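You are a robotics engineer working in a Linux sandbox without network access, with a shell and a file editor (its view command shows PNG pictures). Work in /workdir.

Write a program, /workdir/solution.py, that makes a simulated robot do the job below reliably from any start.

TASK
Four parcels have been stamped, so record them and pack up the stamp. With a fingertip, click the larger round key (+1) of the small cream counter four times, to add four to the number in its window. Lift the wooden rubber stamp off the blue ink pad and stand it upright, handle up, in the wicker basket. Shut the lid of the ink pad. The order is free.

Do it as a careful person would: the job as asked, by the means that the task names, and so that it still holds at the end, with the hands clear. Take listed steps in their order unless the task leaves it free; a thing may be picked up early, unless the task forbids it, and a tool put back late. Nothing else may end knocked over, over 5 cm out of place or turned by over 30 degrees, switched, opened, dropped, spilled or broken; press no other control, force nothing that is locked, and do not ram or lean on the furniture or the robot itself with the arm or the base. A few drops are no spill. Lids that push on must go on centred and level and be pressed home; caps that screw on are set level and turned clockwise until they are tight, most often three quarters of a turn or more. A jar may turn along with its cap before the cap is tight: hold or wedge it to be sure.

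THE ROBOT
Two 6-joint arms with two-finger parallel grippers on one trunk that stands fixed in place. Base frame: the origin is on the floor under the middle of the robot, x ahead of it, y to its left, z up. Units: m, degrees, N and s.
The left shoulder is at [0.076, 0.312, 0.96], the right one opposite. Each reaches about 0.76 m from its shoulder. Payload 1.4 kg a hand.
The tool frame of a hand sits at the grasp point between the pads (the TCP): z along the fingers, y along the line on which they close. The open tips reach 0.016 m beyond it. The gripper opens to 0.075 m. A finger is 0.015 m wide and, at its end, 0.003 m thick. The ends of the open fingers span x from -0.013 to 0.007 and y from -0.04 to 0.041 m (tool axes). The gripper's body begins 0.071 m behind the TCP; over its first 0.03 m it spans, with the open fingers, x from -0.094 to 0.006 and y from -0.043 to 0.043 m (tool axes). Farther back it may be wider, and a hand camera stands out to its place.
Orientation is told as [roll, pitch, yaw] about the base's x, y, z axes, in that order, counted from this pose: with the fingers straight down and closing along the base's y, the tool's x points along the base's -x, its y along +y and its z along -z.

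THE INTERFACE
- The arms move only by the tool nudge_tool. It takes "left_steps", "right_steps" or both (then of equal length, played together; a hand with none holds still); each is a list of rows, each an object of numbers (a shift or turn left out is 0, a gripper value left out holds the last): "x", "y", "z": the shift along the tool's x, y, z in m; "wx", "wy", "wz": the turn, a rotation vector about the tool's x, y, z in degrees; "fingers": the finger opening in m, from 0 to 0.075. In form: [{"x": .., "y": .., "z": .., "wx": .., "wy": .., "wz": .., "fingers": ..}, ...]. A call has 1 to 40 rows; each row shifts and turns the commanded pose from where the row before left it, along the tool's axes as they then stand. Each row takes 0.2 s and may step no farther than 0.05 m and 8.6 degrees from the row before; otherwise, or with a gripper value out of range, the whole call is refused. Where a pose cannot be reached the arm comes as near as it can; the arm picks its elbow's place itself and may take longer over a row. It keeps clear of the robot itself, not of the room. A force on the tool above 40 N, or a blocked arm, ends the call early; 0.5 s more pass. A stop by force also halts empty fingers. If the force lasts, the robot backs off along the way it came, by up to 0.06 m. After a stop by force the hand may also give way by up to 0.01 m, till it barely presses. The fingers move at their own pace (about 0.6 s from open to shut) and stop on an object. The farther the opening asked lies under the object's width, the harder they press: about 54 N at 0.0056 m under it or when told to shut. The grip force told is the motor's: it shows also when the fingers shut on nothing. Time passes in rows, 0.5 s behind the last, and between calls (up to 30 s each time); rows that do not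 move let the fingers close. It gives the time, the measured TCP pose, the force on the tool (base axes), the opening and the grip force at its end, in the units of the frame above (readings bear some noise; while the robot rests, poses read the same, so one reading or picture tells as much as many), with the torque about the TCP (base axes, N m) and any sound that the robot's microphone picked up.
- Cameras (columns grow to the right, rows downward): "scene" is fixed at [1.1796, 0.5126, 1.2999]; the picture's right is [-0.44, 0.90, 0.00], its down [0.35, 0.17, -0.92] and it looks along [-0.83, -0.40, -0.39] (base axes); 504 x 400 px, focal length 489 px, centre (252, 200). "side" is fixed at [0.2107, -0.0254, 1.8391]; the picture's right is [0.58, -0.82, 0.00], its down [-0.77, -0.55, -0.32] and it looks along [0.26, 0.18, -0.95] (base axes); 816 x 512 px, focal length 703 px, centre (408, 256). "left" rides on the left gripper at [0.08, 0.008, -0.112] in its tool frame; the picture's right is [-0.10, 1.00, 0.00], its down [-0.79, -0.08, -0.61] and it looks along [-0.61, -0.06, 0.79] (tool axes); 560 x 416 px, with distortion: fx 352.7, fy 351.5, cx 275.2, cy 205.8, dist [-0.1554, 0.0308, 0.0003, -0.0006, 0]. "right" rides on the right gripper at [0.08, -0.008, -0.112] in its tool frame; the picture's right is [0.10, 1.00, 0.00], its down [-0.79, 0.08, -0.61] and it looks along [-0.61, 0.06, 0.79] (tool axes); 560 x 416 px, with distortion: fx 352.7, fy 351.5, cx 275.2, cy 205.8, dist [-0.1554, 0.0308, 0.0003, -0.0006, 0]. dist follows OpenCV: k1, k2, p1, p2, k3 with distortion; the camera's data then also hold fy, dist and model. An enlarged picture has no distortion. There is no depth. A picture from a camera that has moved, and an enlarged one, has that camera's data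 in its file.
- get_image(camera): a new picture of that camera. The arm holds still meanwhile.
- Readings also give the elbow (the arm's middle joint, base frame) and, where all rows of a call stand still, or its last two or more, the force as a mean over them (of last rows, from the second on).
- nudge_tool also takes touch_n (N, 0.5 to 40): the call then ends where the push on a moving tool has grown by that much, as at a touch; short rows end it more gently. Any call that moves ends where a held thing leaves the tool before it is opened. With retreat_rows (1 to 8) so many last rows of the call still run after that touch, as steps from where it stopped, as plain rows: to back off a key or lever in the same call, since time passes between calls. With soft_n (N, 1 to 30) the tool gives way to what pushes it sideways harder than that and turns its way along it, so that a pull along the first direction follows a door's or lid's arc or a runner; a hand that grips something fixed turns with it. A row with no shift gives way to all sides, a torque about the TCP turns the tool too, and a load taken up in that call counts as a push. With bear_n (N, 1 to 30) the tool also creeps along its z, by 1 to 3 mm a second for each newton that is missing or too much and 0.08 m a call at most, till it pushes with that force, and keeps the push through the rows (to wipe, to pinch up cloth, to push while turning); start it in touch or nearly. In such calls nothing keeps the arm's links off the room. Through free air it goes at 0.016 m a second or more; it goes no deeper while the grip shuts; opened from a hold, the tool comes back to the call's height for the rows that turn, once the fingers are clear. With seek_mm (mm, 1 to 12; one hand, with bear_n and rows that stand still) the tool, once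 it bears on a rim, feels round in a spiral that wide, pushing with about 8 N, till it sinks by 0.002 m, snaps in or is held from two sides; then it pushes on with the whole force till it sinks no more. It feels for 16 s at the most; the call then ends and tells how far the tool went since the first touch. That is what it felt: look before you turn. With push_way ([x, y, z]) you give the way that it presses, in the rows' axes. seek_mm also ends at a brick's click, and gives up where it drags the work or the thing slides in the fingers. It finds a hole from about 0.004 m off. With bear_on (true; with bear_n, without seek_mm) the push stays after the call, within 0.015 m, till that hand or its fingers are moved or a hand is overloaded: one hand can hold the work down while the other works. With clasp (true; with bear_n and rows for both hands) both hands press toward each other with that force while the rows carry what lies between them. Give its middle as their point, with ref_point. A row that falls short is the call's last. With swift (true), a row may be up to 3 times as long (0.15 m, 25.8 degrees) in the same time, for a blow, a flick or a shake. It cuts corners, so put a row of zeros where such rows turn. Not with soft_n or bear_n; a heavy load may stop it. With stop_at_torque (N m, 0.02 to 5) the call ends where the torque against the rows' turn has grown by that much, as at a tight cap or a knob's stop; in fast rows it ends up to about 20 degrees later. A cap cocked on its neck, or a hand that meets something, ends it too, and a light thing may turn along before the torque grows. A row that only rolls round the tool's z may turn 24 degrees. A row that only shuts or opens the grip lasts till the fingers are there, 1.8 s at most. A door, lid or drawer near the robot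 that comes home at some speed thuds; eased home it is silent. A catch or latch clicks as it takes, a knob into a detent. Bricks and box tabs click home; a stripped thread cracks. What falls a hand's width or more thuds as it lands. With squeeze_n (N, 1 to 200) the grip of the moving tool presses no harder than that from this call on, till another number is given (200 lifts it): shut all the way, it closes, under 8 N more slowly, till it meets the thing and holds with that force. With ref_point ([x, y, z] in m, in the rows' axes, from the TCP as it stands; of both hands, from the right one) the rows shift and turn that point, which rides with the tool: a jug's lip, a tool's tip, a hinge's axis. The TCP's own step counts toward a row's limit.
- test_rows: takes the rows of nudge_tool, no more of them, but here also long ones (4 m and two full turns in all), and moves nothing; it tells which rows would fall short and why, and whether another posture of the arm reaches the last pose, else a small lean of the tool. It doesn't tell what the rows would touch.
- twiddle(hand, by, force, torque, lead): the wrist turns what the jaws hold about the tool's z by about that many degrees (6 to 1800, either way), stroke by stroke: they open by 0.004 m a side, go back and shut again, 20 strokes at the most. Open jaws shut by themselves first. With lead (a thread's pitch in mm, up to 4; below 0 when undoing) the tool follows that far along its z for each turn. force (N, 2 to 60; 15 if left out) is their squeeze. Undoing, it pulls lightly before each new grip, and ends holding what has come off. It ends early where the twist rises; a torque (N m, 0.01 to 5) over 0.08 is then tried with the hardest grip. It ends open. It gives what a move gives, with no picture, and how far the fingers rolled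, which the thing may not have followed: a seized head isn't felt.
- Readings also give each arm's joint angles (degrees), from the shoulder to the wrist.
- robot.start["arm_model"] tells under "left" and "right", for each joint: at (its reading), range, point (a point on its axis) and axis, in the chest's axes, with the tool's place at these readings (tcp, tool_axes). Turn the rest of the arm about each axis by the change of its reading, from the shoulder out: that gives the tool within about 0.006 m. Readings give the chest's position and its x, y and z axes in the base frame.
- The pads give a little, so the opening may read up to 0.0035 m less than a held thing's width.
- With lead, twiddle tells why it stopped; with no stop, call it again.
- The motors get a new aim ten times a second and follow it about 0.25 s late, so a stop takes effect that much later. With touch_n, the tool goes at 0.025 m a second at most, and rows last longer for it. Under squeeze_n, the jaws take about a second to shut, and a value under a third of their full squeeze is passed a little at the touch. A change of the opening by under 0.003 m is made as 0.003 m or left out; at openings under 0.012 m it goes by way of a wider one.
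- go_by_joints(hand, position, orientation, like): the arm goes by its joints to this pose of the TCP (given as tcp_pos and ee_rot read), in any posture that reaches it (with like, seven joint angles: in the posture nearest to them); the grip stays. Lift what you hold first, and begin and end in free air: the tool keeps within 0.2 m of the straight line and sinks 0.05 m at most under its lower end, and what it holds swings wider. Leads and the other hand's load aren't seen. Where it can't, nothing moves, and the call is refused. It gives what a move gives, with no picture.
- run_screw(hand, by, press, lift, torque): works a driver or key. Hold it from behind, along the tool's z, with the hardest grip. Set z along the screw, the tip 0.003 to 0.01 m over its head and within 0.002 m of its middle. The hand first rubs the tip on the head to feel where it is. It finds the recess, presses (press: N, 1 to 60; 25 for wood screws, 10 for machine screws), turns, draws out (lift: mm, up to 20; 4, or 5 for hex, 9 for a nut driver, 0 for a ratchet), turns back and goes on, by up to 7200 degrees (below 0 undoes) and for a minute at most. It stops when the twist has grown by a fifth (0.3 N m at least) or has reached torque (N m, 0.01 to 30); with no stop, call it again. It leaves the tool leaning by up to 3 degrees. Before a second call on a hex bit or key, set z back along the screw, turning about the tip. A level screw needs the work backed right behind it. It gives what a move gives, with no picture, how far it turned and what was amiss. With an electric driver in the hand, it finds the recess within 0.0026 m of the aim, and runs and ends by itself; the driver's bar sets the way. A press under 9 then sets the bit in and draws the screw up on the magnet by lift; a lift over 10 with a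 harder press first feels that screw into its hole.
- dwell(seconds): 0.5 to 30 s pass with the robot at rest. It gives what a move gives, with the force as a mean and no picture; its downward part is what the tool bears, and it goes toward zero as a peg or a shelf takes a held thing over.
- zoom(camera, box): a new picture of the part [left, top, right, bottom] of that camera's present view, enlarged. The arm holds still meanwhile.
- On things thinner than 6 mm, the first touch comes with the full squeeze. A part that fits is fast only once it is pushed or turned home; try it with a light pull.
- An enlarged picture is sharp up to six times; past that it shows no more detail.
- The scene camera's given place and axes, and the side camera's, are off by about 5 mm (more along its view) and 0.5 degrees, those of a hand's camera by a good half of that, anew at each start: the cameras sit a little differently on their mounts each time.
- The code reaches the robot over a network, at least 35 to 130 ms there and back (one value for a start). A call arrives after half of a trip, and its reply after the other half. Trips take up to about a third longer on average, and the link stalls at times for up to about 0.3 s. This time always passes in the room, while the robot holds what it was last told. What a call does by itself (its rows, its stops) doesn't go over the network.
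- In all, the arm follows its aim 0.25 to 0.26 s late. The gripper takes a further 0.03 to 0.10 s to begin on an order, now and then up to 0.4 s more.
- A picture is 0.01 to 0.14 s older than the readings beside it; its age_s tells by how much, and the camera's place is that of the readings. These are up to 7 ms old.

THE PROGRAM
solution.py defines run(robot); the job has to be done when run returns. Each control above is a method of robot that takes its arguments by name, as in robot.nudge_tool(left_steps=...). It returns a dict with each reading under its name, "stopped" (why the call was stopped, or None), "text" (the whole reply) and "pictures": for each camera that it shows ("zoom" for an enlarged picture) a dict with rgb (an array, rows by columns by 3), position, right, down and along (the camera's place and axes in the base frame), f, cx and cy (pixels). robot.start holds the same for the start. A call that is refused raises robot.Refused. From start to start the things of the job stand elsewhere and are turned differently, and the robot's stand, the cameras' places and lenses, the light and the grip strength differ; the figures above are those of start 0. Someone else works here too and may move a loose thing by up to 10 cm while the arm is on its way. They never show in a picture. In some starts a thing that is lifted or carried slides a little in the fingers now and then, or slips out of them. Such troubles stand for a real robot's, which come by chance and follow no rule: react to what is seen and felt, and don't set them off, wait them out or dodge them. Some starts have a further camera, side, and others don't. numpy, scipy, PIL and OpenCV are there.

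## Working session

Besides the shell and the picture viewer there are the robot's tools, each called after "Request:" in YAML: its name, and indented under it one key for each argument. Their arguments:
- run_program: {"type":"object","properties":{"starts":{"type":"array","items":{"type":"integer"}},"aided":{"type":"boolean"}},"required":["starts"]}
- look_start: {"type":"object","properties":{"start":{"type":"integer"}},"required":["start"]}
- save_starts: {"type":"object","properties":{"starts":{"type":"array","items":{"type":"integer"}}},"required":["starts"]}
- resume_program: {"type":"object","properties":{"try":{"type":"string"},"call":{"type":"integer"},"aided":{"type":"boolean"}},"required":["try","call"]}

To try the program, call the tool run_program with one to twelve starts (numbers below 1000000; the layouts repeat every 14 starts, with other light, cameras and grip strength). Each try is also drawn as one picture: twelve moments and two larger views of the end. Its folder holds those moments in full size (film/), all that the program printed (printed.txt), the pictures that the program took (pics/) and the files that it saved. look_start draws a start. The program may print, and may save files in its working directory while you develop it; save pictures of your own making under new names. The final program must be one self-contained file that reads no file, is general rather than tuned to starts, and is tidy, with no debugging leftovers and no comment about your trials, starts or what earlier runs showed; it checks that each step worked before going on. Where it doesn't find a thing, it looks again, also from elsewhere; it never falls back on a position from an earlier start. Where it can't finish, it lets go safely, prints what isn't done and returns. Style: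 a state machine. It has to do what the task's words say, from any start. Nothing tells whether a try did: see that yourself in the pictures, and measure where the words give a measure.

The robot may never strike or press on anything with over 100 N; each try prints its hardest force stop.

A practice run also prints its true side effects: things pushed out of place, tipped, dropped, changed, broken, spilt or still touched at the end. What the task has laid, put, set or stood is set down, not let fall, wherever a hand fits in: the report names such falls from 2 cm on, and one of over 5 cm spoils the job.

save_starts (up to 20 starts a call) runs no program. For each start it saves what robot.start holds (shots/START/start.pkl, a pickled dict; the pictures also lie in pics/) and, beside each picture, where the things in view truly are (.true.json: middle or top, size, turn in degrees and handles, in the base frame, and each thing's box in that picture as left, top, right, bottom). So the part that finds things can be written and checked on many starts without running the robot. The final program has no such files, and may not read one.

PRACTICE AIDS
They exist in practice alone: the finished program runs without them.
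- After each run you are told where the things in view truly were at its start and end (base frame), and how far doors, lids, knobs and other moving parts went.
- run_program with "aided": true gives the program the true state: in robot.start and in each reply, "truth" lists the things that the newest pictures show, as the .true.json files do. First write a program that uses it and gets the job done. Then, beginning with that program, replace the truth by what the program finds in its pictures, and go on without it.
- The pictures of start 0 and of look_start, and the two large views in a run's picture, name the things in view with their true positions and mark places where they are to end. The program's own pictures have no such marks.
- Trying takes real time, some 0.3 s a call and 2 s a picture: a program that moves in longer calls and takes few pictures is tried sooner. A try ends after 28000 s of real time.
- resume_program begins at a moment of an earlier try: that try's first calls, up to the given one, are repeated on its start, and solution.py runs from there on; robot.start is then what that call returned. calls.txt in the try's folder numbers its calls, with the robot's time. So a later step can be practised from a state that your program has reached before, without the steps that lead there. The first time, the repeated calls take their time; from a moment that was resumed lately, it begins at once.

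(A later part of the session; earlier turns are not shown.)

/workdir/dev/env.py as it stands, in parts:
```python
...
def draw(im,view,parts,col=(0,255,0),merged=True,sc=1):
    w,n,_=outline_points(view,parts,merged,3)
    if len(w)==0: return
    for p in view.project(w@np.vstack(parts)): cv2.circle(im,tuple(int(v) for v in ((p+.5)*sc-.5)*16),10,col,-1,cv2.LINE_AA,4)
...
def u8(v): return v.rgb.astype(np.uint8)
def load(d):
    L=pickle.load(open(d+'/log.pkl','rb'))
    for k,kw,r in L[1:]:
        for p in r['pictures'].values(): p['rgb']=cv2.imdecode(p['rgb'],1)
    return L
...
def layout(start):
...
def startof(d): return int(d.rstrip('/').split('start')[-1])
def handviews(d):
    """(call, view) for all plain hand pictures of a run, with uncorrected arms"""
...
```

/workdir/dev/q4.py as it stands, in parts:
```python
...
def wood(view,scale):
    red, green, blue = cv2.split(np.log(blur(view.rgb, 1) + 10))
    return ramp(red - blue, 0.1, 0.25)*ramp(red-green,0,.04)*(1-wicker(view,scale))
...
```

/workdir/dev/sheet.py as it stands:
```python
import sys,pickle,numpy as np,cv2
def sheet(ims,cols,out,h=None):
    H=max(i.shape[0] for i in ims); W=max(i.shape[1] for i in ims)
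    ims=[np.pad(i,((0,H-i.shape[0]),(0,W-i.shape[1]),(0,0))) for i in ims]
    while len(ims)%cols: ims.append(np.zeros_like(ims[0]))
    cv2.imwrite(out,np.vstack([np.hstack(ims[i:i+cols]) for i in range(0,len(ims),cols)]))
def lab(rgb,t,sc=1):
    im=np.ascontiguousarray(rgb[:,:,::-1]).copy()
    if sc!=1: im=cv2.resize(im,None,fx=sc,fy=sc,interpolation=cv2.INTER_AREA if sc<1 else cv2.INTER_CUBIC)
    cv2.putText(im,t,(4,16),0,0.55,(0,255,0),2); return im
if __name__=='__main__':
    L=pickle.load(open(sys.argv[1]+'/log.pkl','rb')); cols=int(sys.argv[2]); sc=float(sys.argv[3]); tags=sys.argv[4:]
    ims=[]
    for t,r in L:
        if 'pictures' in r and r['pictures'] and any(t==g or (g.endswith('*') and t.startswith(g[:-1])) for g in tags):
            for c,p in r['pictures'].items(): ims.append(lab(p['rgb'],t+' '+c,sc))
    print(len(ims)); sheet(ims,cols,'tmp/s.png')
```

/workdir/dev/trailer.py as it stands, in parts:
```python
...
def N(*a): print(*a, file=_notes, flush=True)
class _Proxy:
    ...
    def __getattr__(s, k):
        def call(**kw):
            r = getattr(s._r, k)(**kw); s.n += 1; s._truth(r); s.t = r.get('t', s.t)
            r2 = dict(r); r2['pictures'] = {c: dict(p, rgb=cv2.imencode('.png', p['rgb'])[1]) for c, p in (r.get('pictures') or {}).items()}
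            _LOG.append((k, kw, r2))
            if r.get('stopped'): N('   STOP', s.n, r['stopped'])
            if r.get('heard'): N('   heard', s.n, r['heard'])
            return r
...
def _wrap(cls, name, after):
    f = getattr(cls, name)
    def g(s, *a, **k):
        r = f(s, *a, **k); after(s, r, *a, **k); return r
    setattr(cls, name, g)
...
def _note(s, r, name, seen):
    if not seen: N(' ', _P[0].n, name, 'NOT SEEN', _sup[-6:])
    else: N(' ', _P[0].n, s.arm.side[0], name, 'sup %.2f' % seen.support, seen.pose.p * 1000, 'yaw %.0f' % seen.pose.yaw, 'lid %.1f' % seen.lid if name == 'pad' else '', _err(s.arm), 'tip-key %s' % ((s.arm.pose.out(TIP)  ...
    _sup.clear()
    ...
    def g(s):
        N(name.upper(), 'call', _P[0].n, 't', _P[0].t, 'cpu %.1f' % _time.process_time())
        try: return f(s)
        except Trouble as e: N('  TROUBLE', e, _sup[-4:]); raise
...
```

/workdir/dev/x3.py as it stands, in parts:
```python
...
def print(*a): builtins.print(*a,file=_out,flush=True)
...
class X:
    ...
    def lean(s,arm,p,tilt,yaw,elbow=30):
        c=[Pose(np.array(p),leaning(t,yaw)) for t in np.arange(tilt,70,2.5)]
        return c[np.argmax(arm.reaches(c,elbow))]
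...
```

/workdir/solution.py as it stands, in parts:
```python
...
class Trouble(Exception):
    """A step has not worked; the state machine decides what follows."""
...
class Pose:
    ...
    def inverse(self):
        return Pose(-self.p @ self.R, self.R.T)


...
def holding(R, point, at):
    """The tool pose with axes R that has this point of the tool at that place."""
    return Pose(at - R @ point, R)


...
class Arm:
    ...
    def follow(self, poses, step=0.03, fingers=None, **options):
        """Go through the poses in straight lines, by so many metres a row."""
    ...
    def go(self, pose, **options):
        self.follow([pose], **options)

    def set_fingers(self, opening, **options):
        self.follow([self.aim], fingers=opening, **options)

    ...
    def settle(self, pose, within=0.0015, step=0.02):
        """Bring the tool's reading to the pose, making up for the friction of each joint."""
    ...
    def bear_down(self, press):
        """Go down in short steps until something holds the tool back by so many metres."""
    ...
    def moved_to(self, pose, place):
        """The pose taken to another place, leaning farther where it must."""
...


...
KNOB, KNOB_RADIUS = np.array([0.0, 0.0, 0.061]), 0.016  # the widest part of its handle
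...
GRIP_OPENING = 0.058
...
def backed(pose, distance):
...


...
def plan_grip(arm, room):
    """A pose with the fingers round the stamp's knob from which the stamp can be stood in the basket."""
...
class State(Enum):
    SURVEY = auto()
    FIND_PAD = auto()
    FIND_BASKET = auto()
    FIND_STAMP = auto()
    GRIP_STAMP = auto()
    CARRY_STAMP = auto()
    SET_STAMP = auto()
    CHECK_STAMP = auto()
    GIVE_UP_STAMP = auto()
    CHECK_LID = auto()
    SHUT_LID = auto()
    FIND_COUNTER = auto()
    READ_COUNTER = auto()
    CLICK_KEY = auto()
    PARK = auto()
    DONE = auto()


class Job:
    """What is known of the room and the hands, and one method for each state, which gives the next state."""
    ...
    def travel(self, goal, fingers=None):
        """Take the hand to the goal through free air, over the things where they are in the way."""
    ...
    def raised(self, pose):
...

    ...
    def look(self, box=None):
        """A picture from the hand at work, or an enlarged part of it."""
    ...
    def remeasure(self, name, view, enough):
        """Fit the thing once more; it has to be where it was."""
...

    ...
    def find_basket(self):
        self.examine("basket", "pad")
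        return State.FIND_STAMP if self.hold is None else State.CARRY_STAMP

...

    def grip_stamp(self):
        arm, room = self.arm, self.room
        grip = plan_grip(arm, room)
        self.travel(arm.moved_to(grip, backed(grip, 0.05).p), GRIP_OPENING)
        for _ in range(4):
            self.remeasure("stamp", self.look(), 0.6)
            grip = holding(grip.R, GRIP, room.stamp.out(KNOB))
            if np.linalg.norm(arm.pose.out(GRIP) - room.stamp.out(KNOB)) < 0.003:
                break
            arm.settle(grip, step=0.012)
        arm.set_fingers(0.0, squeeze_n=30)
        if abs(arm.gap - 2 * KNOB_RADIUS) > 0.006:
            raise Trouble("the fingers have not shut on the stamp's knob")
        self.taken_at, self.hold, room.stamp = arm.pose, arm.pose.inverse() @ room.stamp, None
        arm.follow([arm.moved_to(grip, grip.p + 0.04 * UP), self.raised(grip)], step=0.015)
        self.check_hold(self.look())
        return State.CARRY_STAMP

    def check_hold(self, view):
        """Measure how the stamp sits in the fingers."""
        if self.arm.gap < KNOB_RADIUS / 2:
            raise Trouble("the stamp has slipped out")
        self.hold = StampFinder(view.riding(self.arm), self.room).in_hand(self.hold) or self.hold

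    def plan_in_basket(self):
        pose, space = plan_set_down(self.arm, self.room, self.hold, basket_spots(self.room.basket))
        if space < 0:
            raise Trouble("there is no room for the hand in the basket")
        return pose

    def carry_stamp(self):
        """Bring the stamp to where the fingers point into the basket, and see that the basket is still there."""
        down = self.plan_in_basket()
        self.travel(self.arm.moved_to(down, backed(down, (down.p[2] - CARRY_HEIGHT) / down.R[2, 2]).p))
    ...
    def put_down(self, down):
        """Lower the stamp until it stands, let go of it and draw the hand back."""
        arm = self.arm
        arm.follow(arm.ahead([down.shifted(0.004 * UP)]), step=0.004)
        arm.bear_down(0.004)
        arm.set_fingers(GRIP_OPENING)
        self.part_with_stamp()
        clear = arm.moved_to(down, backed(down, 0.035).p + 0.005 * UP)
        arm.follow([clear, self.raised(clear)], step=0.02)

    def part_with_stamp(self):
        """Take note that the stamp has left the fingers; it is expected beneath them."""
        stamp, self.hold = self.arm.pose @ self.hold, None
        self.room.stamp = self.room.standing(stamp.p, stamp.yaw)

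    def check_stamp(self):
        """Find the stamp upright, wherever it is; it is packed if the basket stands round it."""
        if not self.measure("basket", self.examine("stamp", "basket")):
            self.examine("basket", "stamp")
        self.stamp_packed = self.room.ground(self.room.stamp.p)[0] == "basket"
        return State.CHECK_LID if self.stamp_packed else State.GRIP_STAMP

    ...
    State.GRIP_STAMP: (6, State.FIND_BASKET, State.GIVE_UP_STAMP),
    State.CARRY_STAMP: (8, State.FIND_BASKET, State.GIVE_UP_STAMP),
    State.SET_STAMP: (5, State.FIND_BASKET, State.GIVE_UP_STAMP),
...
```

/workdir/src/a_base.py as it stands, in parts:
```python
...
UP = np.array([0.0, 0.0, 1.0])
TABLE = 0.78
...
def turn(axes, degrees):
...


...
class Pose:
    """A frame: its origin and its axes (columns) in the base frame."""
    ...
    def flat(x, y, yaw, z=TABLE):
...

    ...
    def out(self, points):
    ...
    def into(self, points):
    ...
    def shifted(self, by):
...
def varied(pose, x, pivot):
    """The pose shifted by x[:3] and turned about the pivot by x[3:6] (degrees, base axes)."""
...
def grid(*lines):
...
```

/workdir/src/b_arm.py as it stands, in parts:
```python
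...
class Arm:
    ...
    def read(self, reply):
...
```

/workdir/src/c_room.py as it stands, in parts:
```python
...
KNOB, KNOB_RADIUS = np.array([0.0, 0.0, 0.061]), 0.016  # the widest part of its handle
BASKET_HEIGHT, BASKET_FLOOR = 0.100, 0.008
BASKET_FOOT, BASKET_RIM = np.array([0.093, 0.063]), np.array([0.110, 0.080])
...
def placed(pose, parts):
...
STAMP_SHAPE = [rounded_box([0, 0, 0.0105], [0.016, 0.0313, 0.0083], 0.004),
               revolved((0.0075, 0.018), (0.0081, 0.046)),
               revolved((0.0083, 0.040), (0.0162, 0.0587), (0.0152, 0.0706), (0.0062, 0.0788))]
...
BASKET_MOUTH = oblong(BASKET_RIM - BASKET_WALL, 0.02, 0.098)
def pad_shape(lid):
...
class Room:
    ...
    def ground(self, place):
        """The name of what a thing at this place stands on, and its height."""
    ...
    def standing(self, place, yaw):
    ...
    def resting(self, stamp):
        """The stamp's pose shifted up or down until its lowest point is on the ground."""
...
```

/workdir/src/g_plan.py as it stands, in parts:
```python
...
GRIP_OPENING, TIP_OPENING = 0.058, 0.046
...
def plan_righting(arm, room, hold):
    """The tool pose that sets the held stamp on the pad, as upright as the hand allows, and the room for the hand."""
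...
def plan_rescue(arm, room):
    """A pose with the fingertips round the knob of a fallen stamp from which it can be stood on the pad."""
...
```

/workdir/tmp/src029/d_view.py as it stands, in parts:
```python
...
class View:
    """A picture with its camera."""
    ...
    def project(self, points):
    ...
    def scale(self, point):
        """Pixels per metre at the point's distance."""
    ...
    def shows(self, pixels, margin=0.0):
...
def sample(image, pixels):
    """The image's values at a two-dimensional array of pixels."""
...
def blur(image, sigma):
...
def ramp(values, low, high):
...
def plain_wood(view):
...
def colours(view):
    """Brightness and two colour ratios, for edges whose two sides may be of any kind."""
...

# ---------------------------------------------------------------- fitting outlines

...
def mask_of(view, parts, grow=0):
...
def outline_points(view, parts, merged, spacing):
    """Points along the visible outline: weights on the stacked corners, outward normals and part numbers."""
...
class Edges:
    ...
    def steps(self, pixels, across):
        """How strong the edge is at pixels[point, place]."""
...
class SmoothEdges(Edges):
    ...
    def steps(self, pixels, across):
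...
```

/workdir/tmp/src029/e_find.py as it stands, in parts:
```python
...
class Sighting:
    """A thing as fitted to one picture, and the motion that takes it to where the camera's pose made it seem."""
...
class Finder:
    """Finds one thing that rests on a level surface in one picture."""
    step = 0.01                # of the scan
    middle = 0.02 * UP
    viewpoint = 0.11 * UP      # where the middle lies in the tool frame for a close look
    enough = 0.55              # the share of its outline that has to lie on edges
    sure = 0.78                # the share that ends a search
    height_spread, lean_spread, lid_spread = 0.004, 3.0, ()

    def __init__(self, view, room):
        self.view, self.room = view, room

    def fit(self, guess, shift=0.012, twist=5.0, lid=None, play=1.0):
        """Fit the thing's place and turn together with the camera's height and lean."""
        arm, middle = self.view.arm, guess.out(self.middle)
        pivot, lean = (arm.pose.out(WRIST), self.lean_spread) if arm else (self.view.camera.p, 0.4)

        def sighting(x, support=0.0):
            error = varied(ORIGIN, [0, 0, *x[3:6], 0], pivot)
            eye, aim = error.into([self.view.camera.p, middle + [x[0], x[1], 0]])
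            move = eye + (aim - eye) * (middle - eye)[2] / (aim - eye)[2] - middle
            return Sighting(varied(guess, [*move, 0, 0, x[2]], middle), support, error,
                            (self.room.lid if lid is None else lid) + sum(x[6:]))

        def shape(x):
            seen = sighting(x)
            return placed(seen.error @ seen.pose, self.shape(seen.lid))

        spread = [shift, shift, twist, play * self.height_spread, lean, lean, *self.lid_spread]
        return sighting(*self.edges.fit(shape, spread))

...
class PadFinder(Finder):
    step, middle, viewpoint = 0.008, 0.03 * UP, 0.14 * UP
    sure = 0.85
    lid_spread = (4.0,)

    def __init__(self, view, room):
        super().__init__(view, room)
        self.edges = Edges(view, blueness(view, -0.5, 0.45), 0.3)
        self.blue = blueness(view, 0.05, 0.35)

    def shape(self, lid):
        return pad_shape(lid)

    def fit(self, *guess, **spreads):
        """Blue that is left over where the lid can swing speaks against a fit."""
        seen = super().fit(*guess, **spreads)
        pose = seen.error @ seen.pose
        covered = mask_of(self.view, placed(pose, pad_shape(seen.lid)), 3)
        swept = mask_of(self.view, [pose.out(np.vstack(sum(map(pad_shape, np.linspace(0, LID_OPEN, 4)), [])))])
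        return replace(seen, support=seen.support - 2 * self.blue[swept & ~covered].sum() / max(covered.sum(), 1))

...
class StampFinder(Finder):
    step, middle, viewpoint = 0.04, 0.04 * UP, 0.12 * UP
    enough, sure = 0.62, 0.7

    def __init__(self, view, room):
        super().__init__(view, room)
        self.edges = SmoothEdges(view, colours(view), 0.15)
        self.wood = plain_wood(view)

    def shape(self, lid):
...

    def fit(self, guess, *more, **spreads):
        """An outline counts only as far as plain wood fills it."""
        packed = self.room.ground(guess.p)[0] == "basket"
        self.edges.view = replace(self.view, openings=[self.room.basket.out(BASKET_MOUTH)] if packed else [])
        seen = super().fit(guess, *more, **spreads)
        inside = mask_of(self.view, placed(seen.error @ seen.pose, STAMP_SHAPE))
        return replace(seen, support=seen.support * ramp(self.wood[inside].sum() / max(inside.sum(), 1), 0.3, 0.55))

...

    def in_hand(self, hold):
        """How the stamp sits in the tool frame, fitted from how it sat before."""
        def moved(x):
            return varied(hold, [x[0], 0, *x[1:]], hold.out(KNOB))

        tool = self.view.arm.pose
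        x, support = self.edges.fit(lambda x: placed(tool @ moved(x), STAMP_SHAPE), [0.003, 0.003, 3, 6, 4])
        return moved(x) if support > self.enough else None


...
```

```bash
cd /workdir && cat > dev/ed.py <<'E'
def sub(f,a,b,n=1):
    f='src/'+[g for g in __import__('os').listdir('src') if g.startswith(f)][0]
    s=open(f).read(); assert s.count(a)>=1,(f,a); assert n!=1 or s.count(a)==1,(f,a,s.count(a)); open(f,'w').write(s.replace(a,b))
def between(f,a,b,new):
    f='src/'+[g for g in __import__('os').listdir('src') if g.startswith(f)][0]
    s=open(f).read(); i=s.index(a); j=s.index(b,i); open(f,'w').write(s[:i]+new+s[j:])
E
python3 - <<'E'
exec(open('dev/ed.py').read())
sub('e','''    height_spread, lean_spread, lid_spread = 0.004, 3.0, ()
''','''    height_spread, lean_spread = 0.004, 3.0
''')
sub('e','''    def fit(self, guess, shift=0.012, twist=5.0, lid=None, play=1.0):
        """Fit the thing's place and turn together with the camera's height and lean."""''','''    def own_spread(self, guess):
        """The spread of the parameters that this thing has beside its place and turn."""
        return ()

    def adjusted(self, seen, own):
        return seen

    def fit(self, guess, shift=0.012, twist=5.0, lid=None, play=1.0):
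        """Fit the thing's place and turn together with the camera's height and lean."""''')
sub('e','''            return Sighting(varied(guess, [*move, 0, 0, x[2]], middle), support, error,
                            (self.room.lid if lid is None else lid) + sum(x[6:]))
''','''            pose = varied(guess, [*move, 0, 0, x[2]], middle)
            return self.adjusted(Sighting(pose, support, error, self.room.lid if lid is None else lid), x[6:])
''')
sub('e','lean, lean, *self.lid_spread]','lean, lean, *self.own_spread(guess)]')
sub('e','''    sure = 0.85
    lid_spread = (4.0,)
''','''    sure = 0.85
''')
sub('e','''        return pad_shape(lid)

''','''        return pad_shape(lid)

    def own_spread(self, guess):
        return (4.0,)

    def adjusted(self, seen, own):
        return replace(seen, lid=seen.lid + own[0])

''')
between('e','''    def fit(self, guess, *more, **spreads):''','''    def in_hand''','''    def own_spread(self, guess):
        return (8.0, 8.0) if guess.tilt > FALLEN else ()

    def adjusted(self, seen, own):
        if len(own) == 0:
            return seen
        return replace(seen, pose=self.room.resting(varied(seen.pose, [0, 0, 0, *own, 0], seen.pose.out(self.middle))))

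    def fit(self, guess, *more, **spreads):
        """An outline counts only as far as plain wood fills it."""
        guess = guess if guess.tilt > FALLEN else self.room.standing(guess.p, guess.yaw)
        packed = self.room.ground(guess.out(self.middle))[0] == "basket"
        self.edges.view = replace(self.view, openings=[self.room.basket.out(BASKET_MOUTH)] if packed else [])
        seen = super().fit(guess, *more, **spreads)
        inside = mask_of(self.view, placed(seen.error @ seen.pose, STAMP_SHAPE))
        return replace(seen, support=seen.support * ramp(self.wood[inside].sum() / max(inside.sum(), 1), 0.3, 0.55))

    def anywhere(self):
        """Its wood is like the table's, so its outline is tried, standing and fallen, all round its last place."""
        view, last = replace(self.view, hiders=()), self.room.stamp.out(self.middle)
        shifts = grid(*[np.arange(-0.13, 0.131, 0.004)] * 2, [0])
        postures = [*grid([0], [0], range(0, 180, 30)), *grid((0, 90), (45, 70, 95), range(0, 360, 15))]
        scored = []
        for angles in postures:
            R = turn("zyz", angles)
            pose = self.room.resting(Pose(last - R @ self.middle, R))
            parts = placed(pose, STAMP_SHAPE)
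            weights, normals, _ = outline_points(view, parts, True, 0.008 * view.scale(last))
            if len(normals) >= 12:
                pixels = view.project((weights @ np.vstack(parts))[:, None] + shifts)
                inside = view.project(pose.out(grid([0], [0], (0.01, 0.03, 0.05, 0.06, 0.07)))[:, None] + shifts)
                edges = np.clip(self.edges.steps(pixels, 0.002 * view.scale(last) * normals), -0.3, 1)
                score = (edges * view.shows(pixels)).mean(axis=0) * sample(self.wood, inside).mean(axis=0)
                scored.append((score.max(), pose.shifted(shifts[score.argmax()])))
        found = [self.fit(pose, twist=9.0) for _, pose in sorted(scored, key=lambda pair: -pair[0])[:16]]
        return [self.fit(seen.pose) for seen in found if seen.support > self.enough - 0.1]

''')
sub('e','self.wood = plain_wood(view)','self.wood = plain_wood(view).astype(np.float32)')
sub('e','step, middle, viewpoint = 0.04, 0.04 * UP, 0.12 * UP','middle, viewpoint = 0.04 * UP, 0.12 * UP')
sub('c','''BASKET_HEIGHT, BASKET_FLOOR''','''FALLEN = 15.0                                        # a stamp that leans farther does not stand
BASKET_HEIGHT, BASKET_FLOOR''')
E
cat > dev/r3.py <<'E'
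exec(open('dev/env.py').read())
cases=[('runs/024_start15',(29,31)),('runs/024_start22',(25,27)),('runs/024_start23',(28,30)),('runs/024_start25',(48,50)),('runs/028_start5603',(31,35,37,42))]
def do(c):
    d,calls=c; L=load(d); out=[]
    for i,v in handviews(d):
        if i in calls:
            room=layout(startof(d)); o=L[i][2]['T'].get('rubber stamp'); c=np.array(o['centre']) if o else np.array([.47,-.17,.82])
            if not o: room.basket=Pose.flat(.459,-.159,-145)
            room.stamp=room.standing(c+[.03,-.04,0],0); t=time.time(); F=StampFinder(v,room); S=sorted(F.anywhere(),key=lambda s:-s.support)
            print(d,i,'%.1fs'%(time.time()-t),o and o.get('tilt'),[(round(s.support,2),round(s.pose.tilt),round(1000*np.linalg.norm((s.pose.out(.039*UP)-c)[:2]))) for s in S[:7]])
            im=u8(v).copy()
            if S: draw(im,v,placed(S[0].error@S[0].pose,STAMP_SHAPE))
            out.append(lab(im,f'{d[-7:]} {i}',.6))
    return out
with Pool(2) as p: sheet(sum(p.map(do,cases),[]),4,'tmp/s.png')
E
export OMP_NUM_THREADS=1 OPENBLAS_NUM_THREADS=1; python3 dev/r3.py 2>&1 | sed 's/np.float64//g'
```

```text
runs/024_start15 29 8.2s 0 [((0.59), 48, 203), ((0.55), 47, 194), ((0.49), 47, 174), ((0.42), 45, 173), ((0.33), 96, 195)]
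runs/024_start15 31 8.1s 0 [((0.57), 48, 204), ((0.44), 43, 210)]
runs/024_start23 28 8.4s 89 [((0.85), 93, 24), ((0.71), 101, 14), ((0.53), 48, 150), ((0.5), 70, 162)]
runs/024_start23 30 11.3s 89 [((0.87), 93, 17)]
runs/024_start22 25 8.0s 98 [((0.53), 98, 184)]
runs/024_start22 27 9.1s 98 [((0.6), 48, 77), ((0.41), 47, 67)]
runs/024_start25 48 8.5s 89 [((0.66), 70, 50), ((0.56), 49, 56), ((0.51), 44, 47), ((0.49), 95, 76)]
runs/024_start25 50 9.3s 89 [((0.5), 41, 46), ((0.45), 0, 74)]
runs/028_start5603 31 9.2s None [((0.65), 71, 135), ((0.61), 69, 129), ((0.58), 71, 121), ((0.58), 48, 114), ((0.57), 64, 105)]
runs/028_start5603 35 10.3s None [((0.84), 51, 29), ((0.81), 50, 33), ((0.68), 48, 35), ((0.59), 44, 51), ((0.58), 74, 32), ((0.5), 72, 166), ((0.5), 40, 50)]
runs/028_start5603 37 8.3s None [((0.62), 46, 119), ((0.62), 93, 90), ((0.55), 71, 150)]
runs/028_start5603 42 8.3s None [((0.69), 44, 113), ((0.66), 51, 43), ((0.6), 71, 112), ((0.51), 94, 166), ((0.42), 44, 117)]
```

View /workdir/tmp/s.png

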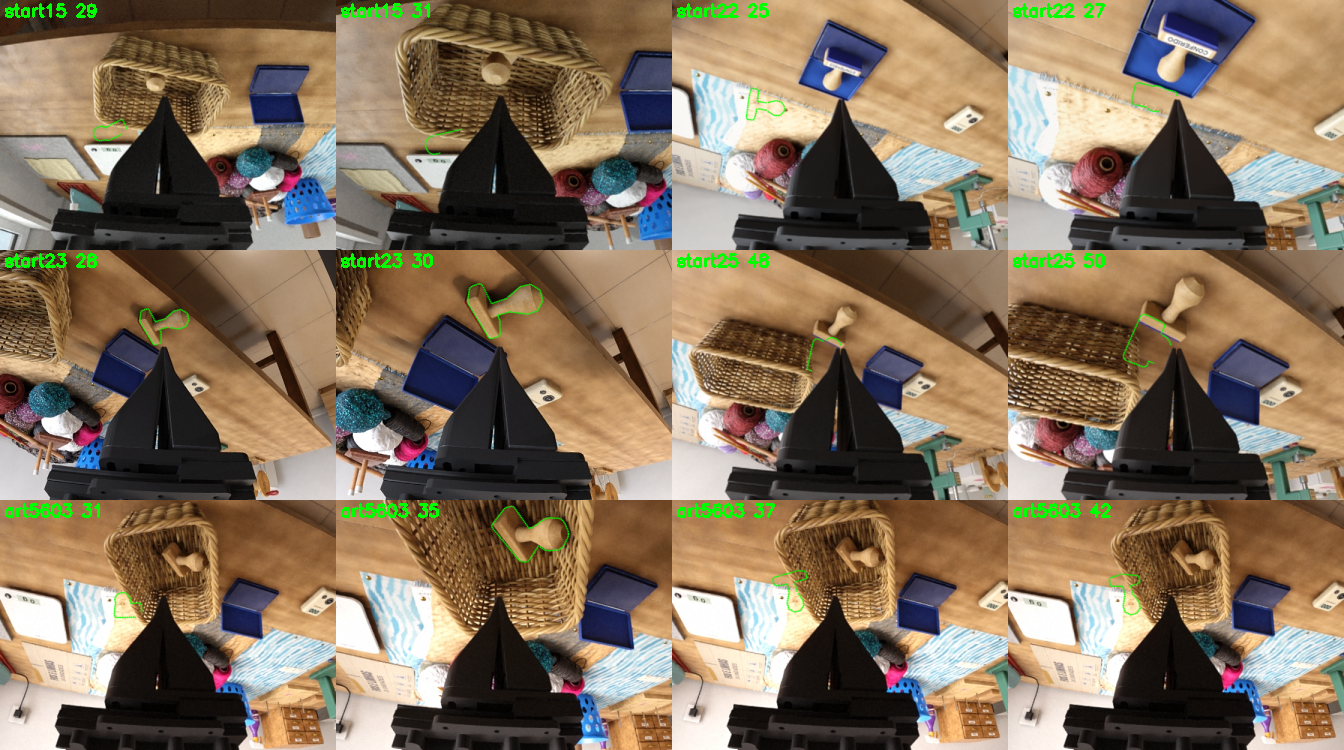

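```bash
cd /workdir && python3 - <<'E'
exec(open('dev/ed.py').read())
between('e','''    def anywhere(self):
        """Its wood''','''    def in_hand''','''    def anywhere(self):
        """Its wood is like the table's, so its outline is tried, standing and fallen, all round its last place."""
        last, step, span = np.append(self.room.stamp.p[:2], TABLE + 0.025), 0.0015, 85
        above, shown = from_above(self.view, last, step, span + 70)
        directions = edge_directions(above) * shown
        scored = []
        for angles in (*grid([0], [0], range(0, 180, 15)), *grid((0, 90), (45, 70, 95), range(0, 360, 10))):
            R = turn("zyz", angles)
            pose = self.room.resting(Pose(last - R @ self.middle, R))
            parts = placed(pose, STAMP_SHAPE)
            weights, normals, _ = outline_points(above, parts, True, 3.0)
            corners = np.clip(above.project(weights @ np.vstack(parts)).round().astype(int) - span, 0, 139)
            score = sum((directions[y:y + 2 * span + 1, x:x + 2 * span + 1] * complex(*normal).conjugate() ** 2).real
                        for (x, y), normal in zip(corners, normals)) / len(normals)
            y, x = np.unravel_index(score.argmax(), score.shape)
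            scored.append((score.max(), pose.shifted(step * np.array([x - span, span - y, 0]))))
        scored = sorted(scored, key=lambda pair: -pair[0])[:16]
        self.scored = scored
        found = [self.fit(pose, 0.004, play=2.0) for _, pose in scored]
        return [self.fit(seen.pose) for seen in found if seen.support > self.enough - 0.1]

''')
sub('d','''# ---------------------------------------------------------------- fitting outlines''','''def from_above(view, middle, step, half):
    """The view as if its camera looked straight down, at step metres a pixel round the middle, and what it shows."""
    camera = Pose(view.camera.p, np.diag([1.0, -1.0, -1.0]))
    across = step * np.arange(-half, half + 1)
    pixels = view.project(middle + np.dstack([*np.meshgrid(across, -across), np.zeros((len(across),) * 2)]))
    x, y, depth = camera.into(middle)
    rgb = sample(blur(view.rgb, 0.4 * step * view.scale(middle)), pixels)
    shown = view.shows(pixels, 2) & (sample(mask_of(view, view.hiders, 4).astype(np.float32), pixels) == 0)
    return View(rgb, camera, np.full(2, depth / step), half - np.array([x, y]) / step, np.zeros(5)), shown


def edge_directions(view):
    """Complex numbers with twice the angle of each edge's normal; their size is near 1 on any clear edge."""
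    down, across = np.gradient(colours(view), axis=(0, 1))
    squares = ((across + 1j * down) ** 2).sum(axis=2)
    energy = (across ** 2 + down ** 2).sum(axis=2)
    return (blur(squares.real, 0.8) + 1j * blur(squares.imag, 0.8)) / (blur(energy, 0.8) + 0.03 ** 2)


# ---------------------------------------------------------------- fitting outlines''')
E
sed -i 's/^            im=u8(v).copy()/            print("     scan",[(round(float(s),2),round(p.tilt),round(1000*np.linalg.norm((p.out(.039*UP)-c)[:2]))) for s,p in F.scored[:9]]); im=u8(v).copy()/' dev/r3.py
export OMP_NUM_THREADS=1 OPENBLAS_NUM_THREADS=1; python3 dev/r3.py 2>&1 | sed 's/np.float64//g'
```

```text
runs/024_start22 25 4.2s 98 []
     scan [(0.76, 95, 24), (0.66, 95, 24), (0.65, 70, 19), (0.62, 0, 14), (0.62, 45, 37), (0.61, 0, 15), (0.58, 70, 18), (0.57, 45, 25), (0.55, 45, 29)]
runs/024_start22 27 3.3s 98 []
     scan [(0.73, 95, 17), (0.65, 0, 13), (0.63, 70, 13), (0.63, 95, 17), (0.58, 70, 11), (0.57, 0, 13), (0.56, 45, 19), (0.55, 45, 27), (0.52, 45, 10)]
runs/024_start25 48 3.1s 89 [((0.73), 92, 19), ((0.69), 91, 17)]
     scan [(0.58, 70, 4), (0.53, 95, 2), (0.51, 95, 5), (0.5, 70, 6), (0.5, 45, 7), (0.46, 45, 10), (0.45, 45, 34), (0.45, 45, 7), (0.44, 45, 43)]
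runs/024_start25 50 3.4s 89 [((0.79), 92, 9), ((0.77), 91, 6), ((0.65), 88, 5)]
     scan [(0.64, 95, 1), (0.61, 95, 1), (0.61, 70, 5), (0.54, 45, 11), (0.48, 70, 8), (0.46, 45, 10), (0.43, 45, 12), (0.41, 70, 26), (0.41, 45, 31)]
```

View /workdir/tmp/s.png

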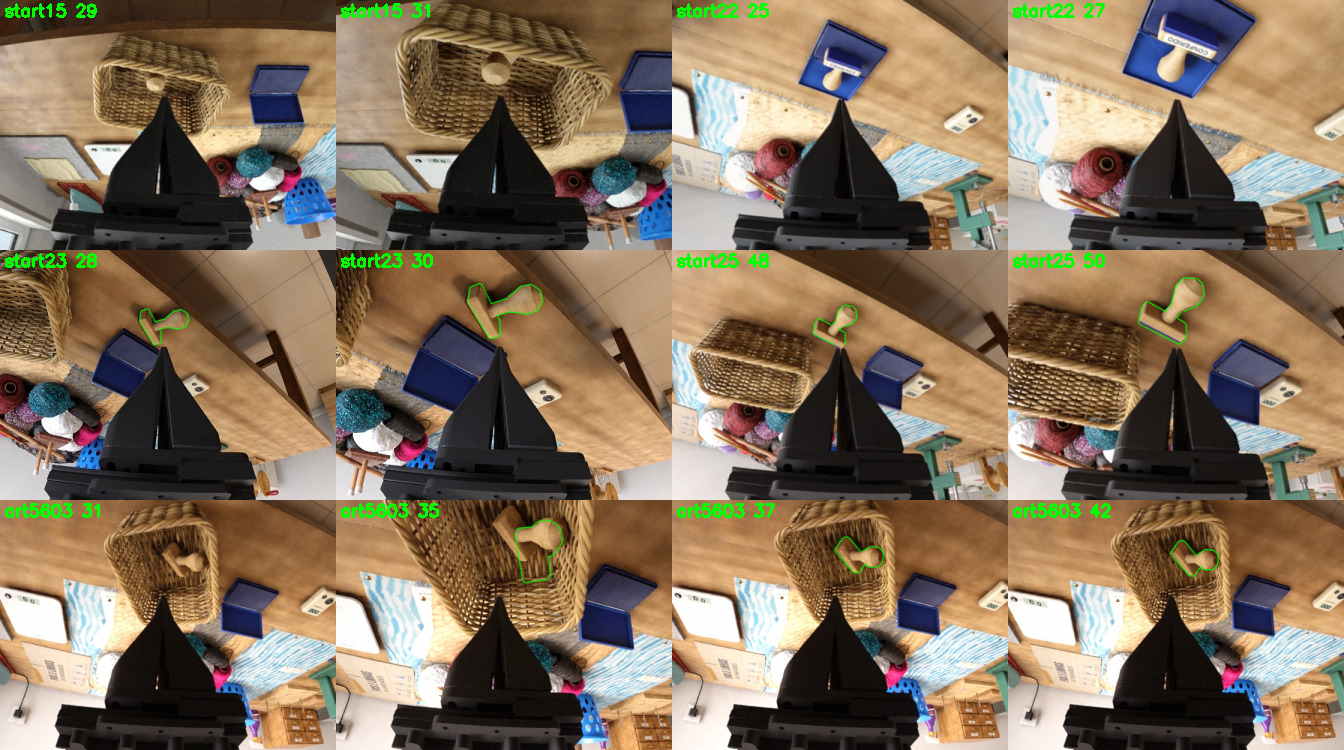

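```bash
cd /workdir && python3 - <<'E'
exec(open('dev/ed.py').read())
sub('e','''        inside = mask_of(self.view, placed(seen.error @ seen.pose, STAMP_SHAPE))''','''        inside = mask_of(self.view, placed(seen.error @ seen.pose, STAMP_SHAPE[1:]))''')
sub('e','An outline counts only as far as plain wood fills it.','An outline counts only as far as plain wood fills its handle.')
sub('e','''            y, x = np.unravel_index''','''            x, y = above.project(pose.out(KNOB)).round().astype(int).clip(span, span + 139) - span
            score *= wood[y:y + 2 * span + 1, x:x + 2 * span + 1]
            y, x = np.unravel_index''')
sub('e','''        scored = []
''','''        wood = ramp(blur(plain_wood(above).astype(np.float32), 4), 0.4, 0.8)
        scored = []
''')
sub('h','''    CARRY_STAMP = auto()''','''    RIGHT_STAMP = auto()
    CARRY_STAMP = auto()''')
sub('h','''        return State.FIND_STAMP if self.hold is None else State.CARRY_STAMP''','''        return State.FIND_STAMP if self.hold is None else self.after_grip()''')
between('h','''    def grip_stamp(self):''','''    def check_hold''','''    def grip_stamp(self):
        arm, room = self.arm, self.room
        grip, opening = (plan_rescue(arm, room), TIP_OPENING) if room.stamp.tilt > FALLEN else (plan_grip(arm, room), GRIP_OPENING)
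        point = grip.into(room.stamp.out(KNOB))
        self.travel(arm.moved_to(grip, backed(grip, 0.05).p), opening)
        for _ in range(4):
            self.remeasure("stamp", self.look(), 0.6)
            grip = holding(grip.R, point, room.stamp.out(KNOB))
            if np.linalg.norm(arm.pose.out(point) - room.stamp.out(KNOB)) < 0.003:
                break
            arm.settle(grip, step=0.012)
        arm.set_fingers(0.0, squeeze_n=30)
        if abs(arm.gap - 2 * KNOB_RADIUS) > 0.006:
            raise Trouble("the fingers have not shut on the stamp's knob")
        self.taken_at, self.hold, room.stamp = arm.pose, arm.pose.inverse() @ room.stamp, None
        arm.follow([arm.moved_to(grip, grip.p + 0.04 * UP), self.raised(grip)], step=0.015)
        self.check_hold(self.look())
        return self.after_grip()

    def after_grip(self):
        return State.RIGHT_STAMP if (self.taken_at @ self.hold).tilt > 2 * FALLEN else State.CARRY_STAMP

    def right_stamp(self):
        """Stand a stamp that was picked up lying on the pad, to be gripped anew from above."""
        down, space = plan_righting(self.arm, self.room, self.hold)
        if space < 0:
            raise Trouble("there is no room for the hand at the pad")
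        self.travel(down.shifted(0.05 * UP))
        self.arm.settle(down.shifted(0.02 * UP), within=0.003)
        self.put_down(down)
        return State.CHECK_STAMP

''')
sub('h','''        arm.bear_down(0.004)
''','''        arm.bear_down(0.004)
        stamp = down @ self.hold
        if stamp.tilt > FALLEN:
            back = (stamp.p - stamp.out(KNOB)) * [1, 1, 0]
            arm.go(arm.aim.shifted(back), step=0.004, squeeze_n=10)
            down = down.shifted(back)
''')
sub('h','''        self.room.stamp = self.room.standing(stamp.p, stamp.yaw)''','''        self.room.stamp = self.room.standing(stamp.p, stamp.yaw)''')
sub('h','''        self.stamp_packed = self.room.ground(self.room.stamp.p)[0] == "basket"''','''        self.stamp_packed = self.room.stamp.tilt < FALLEN and self.room.ground(self.room.stamp.p)[0] == "basket"''')
sub('h','''"""Find the stamp upright, wherever it is; it is packed if the basket stands round it."""''','''"""Find the stamp, wherever it is; it is packed if it is upright and the basket stands round it."""''')
sub('h','''    State.CARRY_STAMP: (8''','''    State.RIGHT_STAMP: (4, State.FIND_BASKET, State.GIVE_UP_STAMP),
    State.CARRY_STAMP: (8''')
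E
cat > dev/fall_mode.py <<'E'

# ---- dev: my own slips, several a try; only the stamp is dealt with
_J = []; _wrap(Job, 'survey', lambda s, r: _J.append(s))
_rng = np.random.default_rng()
_SLIP = [None]; _LEFT = [2]
def _arm_slip(s, r):
    if _LEFT[0] and r is State.CARRY_STAMP: _LEFT[0] -= 1; _SLIP[0] = int(_rng.integers(1, 24)); N('DROP ROW', _SLIP[0])
_wrap(Job, 'grip_stamp', _arm_slip)
def _nudge(s, **kw):
    job = _J[0] if _J else None; call = _Proxy.__getattr__(s, 'nudge_tool')
    if job and job.hold is not None and _SLIP[0] is not None and job.arm.gap > .02:
        key = job.arm.side + '_steps'; rows = kw[key]
        if _SLIP[0] < len(rows):
            k = _SLIP[0]; _SLIP[0] = None
            rows = rows[:k] + [dict(r, fingers=.042) for r in (rows[k:k + 2] + [{}] * 3)[:3]] + [{}] * 3 + [dict(fingers=0.0)]
            r = call(**{key: rows}); r['stopped'] = 'slipped'; N('   SLIP at', np.array(r[job.arm.side + '_tcp_pos']) * 1000); return r
        _SLIP[0] -= len(rows)
    return call(**kw)
_Proxy.nudge_tool = _nudge
Job.check_lid = Job.find_counter = lambda s: State.PARK
_pr = plan_righting
def _rs(s, r): pass
_wrap(Job, 'after_grip', lambda s, r: N('   after_grip', r.name, 'psi %.0f' % np.degrees(np.arctan2(-s.hold.R[0, 2], -s.hold.R[2, 2]))))
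_pd = Job.put_down
def _put(s, down): N('   put_down lean %.0f tool tilt %.0f yaw %.0f' % ((down @ s.hold).tilt, 180 - down.tilt, down.yaw)); _pd(s, down)
Job.put_down = _put
E
sed -i "s/'yaw %.0f' % seen.pose.yaw, 'lid/'yaw %.0f' % seen.pose.yaw, 'tilt %.0f' % seen.pose.tilt if name == 'stamp' else '', 'lid/" dev/trailer.py
export OMP_NUM_THREADS=1 OPENBLAS_NUM_THREADS=1; python3 -u dev/r3.py 2>&1 | sed 's/np.float64//g' | cut -c1-170; cat src/*.py dev/trailer.py dev/fall_mode.py > solution.py
```

```text
runs/024_start22 25 3.4s 98 [((0.6), 49, 9)]
     scan [(0.76, 95, 24), (0.66, 95, 24), (0.65, 70, 19), (0.62, 0, 14), (0.61, 0, 15), (0.58, 70, 18), (0.54, 0, 15), (0.51, 70, 18), (0.51, 95, 21)]
runs/024_start15 29 3.4s 0 []
     scan [(0.35, 70, 135), (0.35, 45, 134), (0.34, 95, 102), (0.33, 95, 99), (0.33, 45, 110), (0.33, 45, 106), (0.32, 95, 109), (0.32, 45, 103), (0.31, 95, 113)]
runs/024_start15 31 3.4s 0 []
     scan [(0.37, 0, 153), (0.34, 70, 152), (0.34, 70, 134), (0.33, 45, 145), (0.32, 95, 123), (0.32, 0, 142), (0.32, 95, 160), (0.32, 95, 150), (0.31, 95, 115)]
runs/024_start22 27 4.2s 98 [((0.8), 91, 12), ((0.73), 86, 19), ((0.68), 83, 18), ((0.45), 83, 17)]
     scan [(0.73, 95, 17), (0.65, 0, 13), (0.63, 70, 13), (0.63, 95, 17), (0.58, 70, 11), (0.57, 0, 13), (0.5, 45, 22), (0.48, 95, 19), (0.48, 0, 9)]
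runs/024_start23 28 3.2s 89 [((0.86), 94, 24), ((0.83), 93, 25), ((0.7), 104, 24), ((0.63), 97, 20)]
     scan [(0.6, 95, 25), (0.57, 45, 120), (0.54, 45, 84), (0.51, 95, 25), (0.48, 95, 23), (0.43, 0, 167), (0.42, 45, 77), (0.41, 45, 84), (0.4, 45, 35)]
runs/024_start25 48 4.3s 89 [((0.83), 91, 17), ((0.78), 91, 17), ((0.47), 46, 62)]
     scan [(0.53, 70, 5), (0.5, 95, 4), (0.49, 95, 5), (0.44, 45, 38), (0.42, 95, 25), (0.41, 70, 8), (0.41, 70, 34), (0.4, 70, 17), (0.39, 45, 46)]
runs/024_start23 30 4.4s 89 [((0.89), 94, 17), ((0.88), 97, 19), ((0.87), 92, 17), ((0.8), 87, 21), ((0.67), 103, 17)]
     scan [(0.56, 95, 18), (0.52, 95, 17), (0.43, 95, 15), (0.42, 70, 11), (0.4, 70, 40), (0.4, 45, 38), (0.39, 70, 12), (0.39, 45, 40), (0.37, 95, 163)]
runs/024_start25 50 3.6s 89 [((0.79), 92, 9), ((0.78), 93, 8)]
     scan [(0.58, 95, 1), (0.55, 70, 2), (0.53, 95, 1), (0.41, 45, 71), (0.4, 45, 24), (0.38, 45, 23), (0.38, 45, 32), (0.38, 70, 13), (0.38, 70, 33)]
runs/028_start5603 31 2.7s None [((0.71), 50, 42), ((0.7), 72, 131), ((0.61), 92, 154)]
     scan [(0.51, 45, 46), (0.5, 0, 154), (0.5, 70, 135), (0.49, 70, 63), (0.49, 0, 154), (0.47, 95, 54), (0.47, 45, 141), (0.46, 95, 157), (0.45, 95, 31)]
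runs/028_start5603 35 4.3s None [((0.86), 50, 31), ((0.69), 49, 35), ((0.65), 71, 45), ((0.62), 97, 46), ((0.55), 95, 28), ((0.55), 76, 46), ((0.52), 101, 53)]
     scan [(0.5, 70, 30), (0.49, 95, 20), (0.47, 70, 56), (0.47, 95, 23), (0.47, 95, 51), (0.44, 45, 38), (0.43, 45, 43), (0.42, 70, 51), (0.41, 95, 26)]
runs/028_start5603 37 3.0s None [((0.86), 51, 40), ((0.81), 51, 41), ((0.6), 99, 62), ((0.58), 95, 165), ((0.54), 100, 40), ((0.49), 73, 35)]
     scan [(0.51, 70, 62), (0.5, 45, 49), (0.49, 45, 43), (0.49, 70, 37), (0.48, 95, 30), (0.48, 95, 34), (0.47, 70, 139), (0.47, 70, 36), (0.46, 0, 156)]
runs/028_start5603 42 2.9s None [((0.78), 50, 43), ((0.67), 73, 138), ((0.62), 50, 44), ((0.61), 94, 146), ((0.59), 46, 46), ((0.59), 96, 39)]
     scan [(0.5, 70, 64), (0.5, 0, 154), (0.5, 0, 156), (0.49, 95, 37), (0.49, 70, 138), (0.49, 95, 161), (0.48, 70, 38), (0.48, 95, 30), (0.46, 0, 157)]
```

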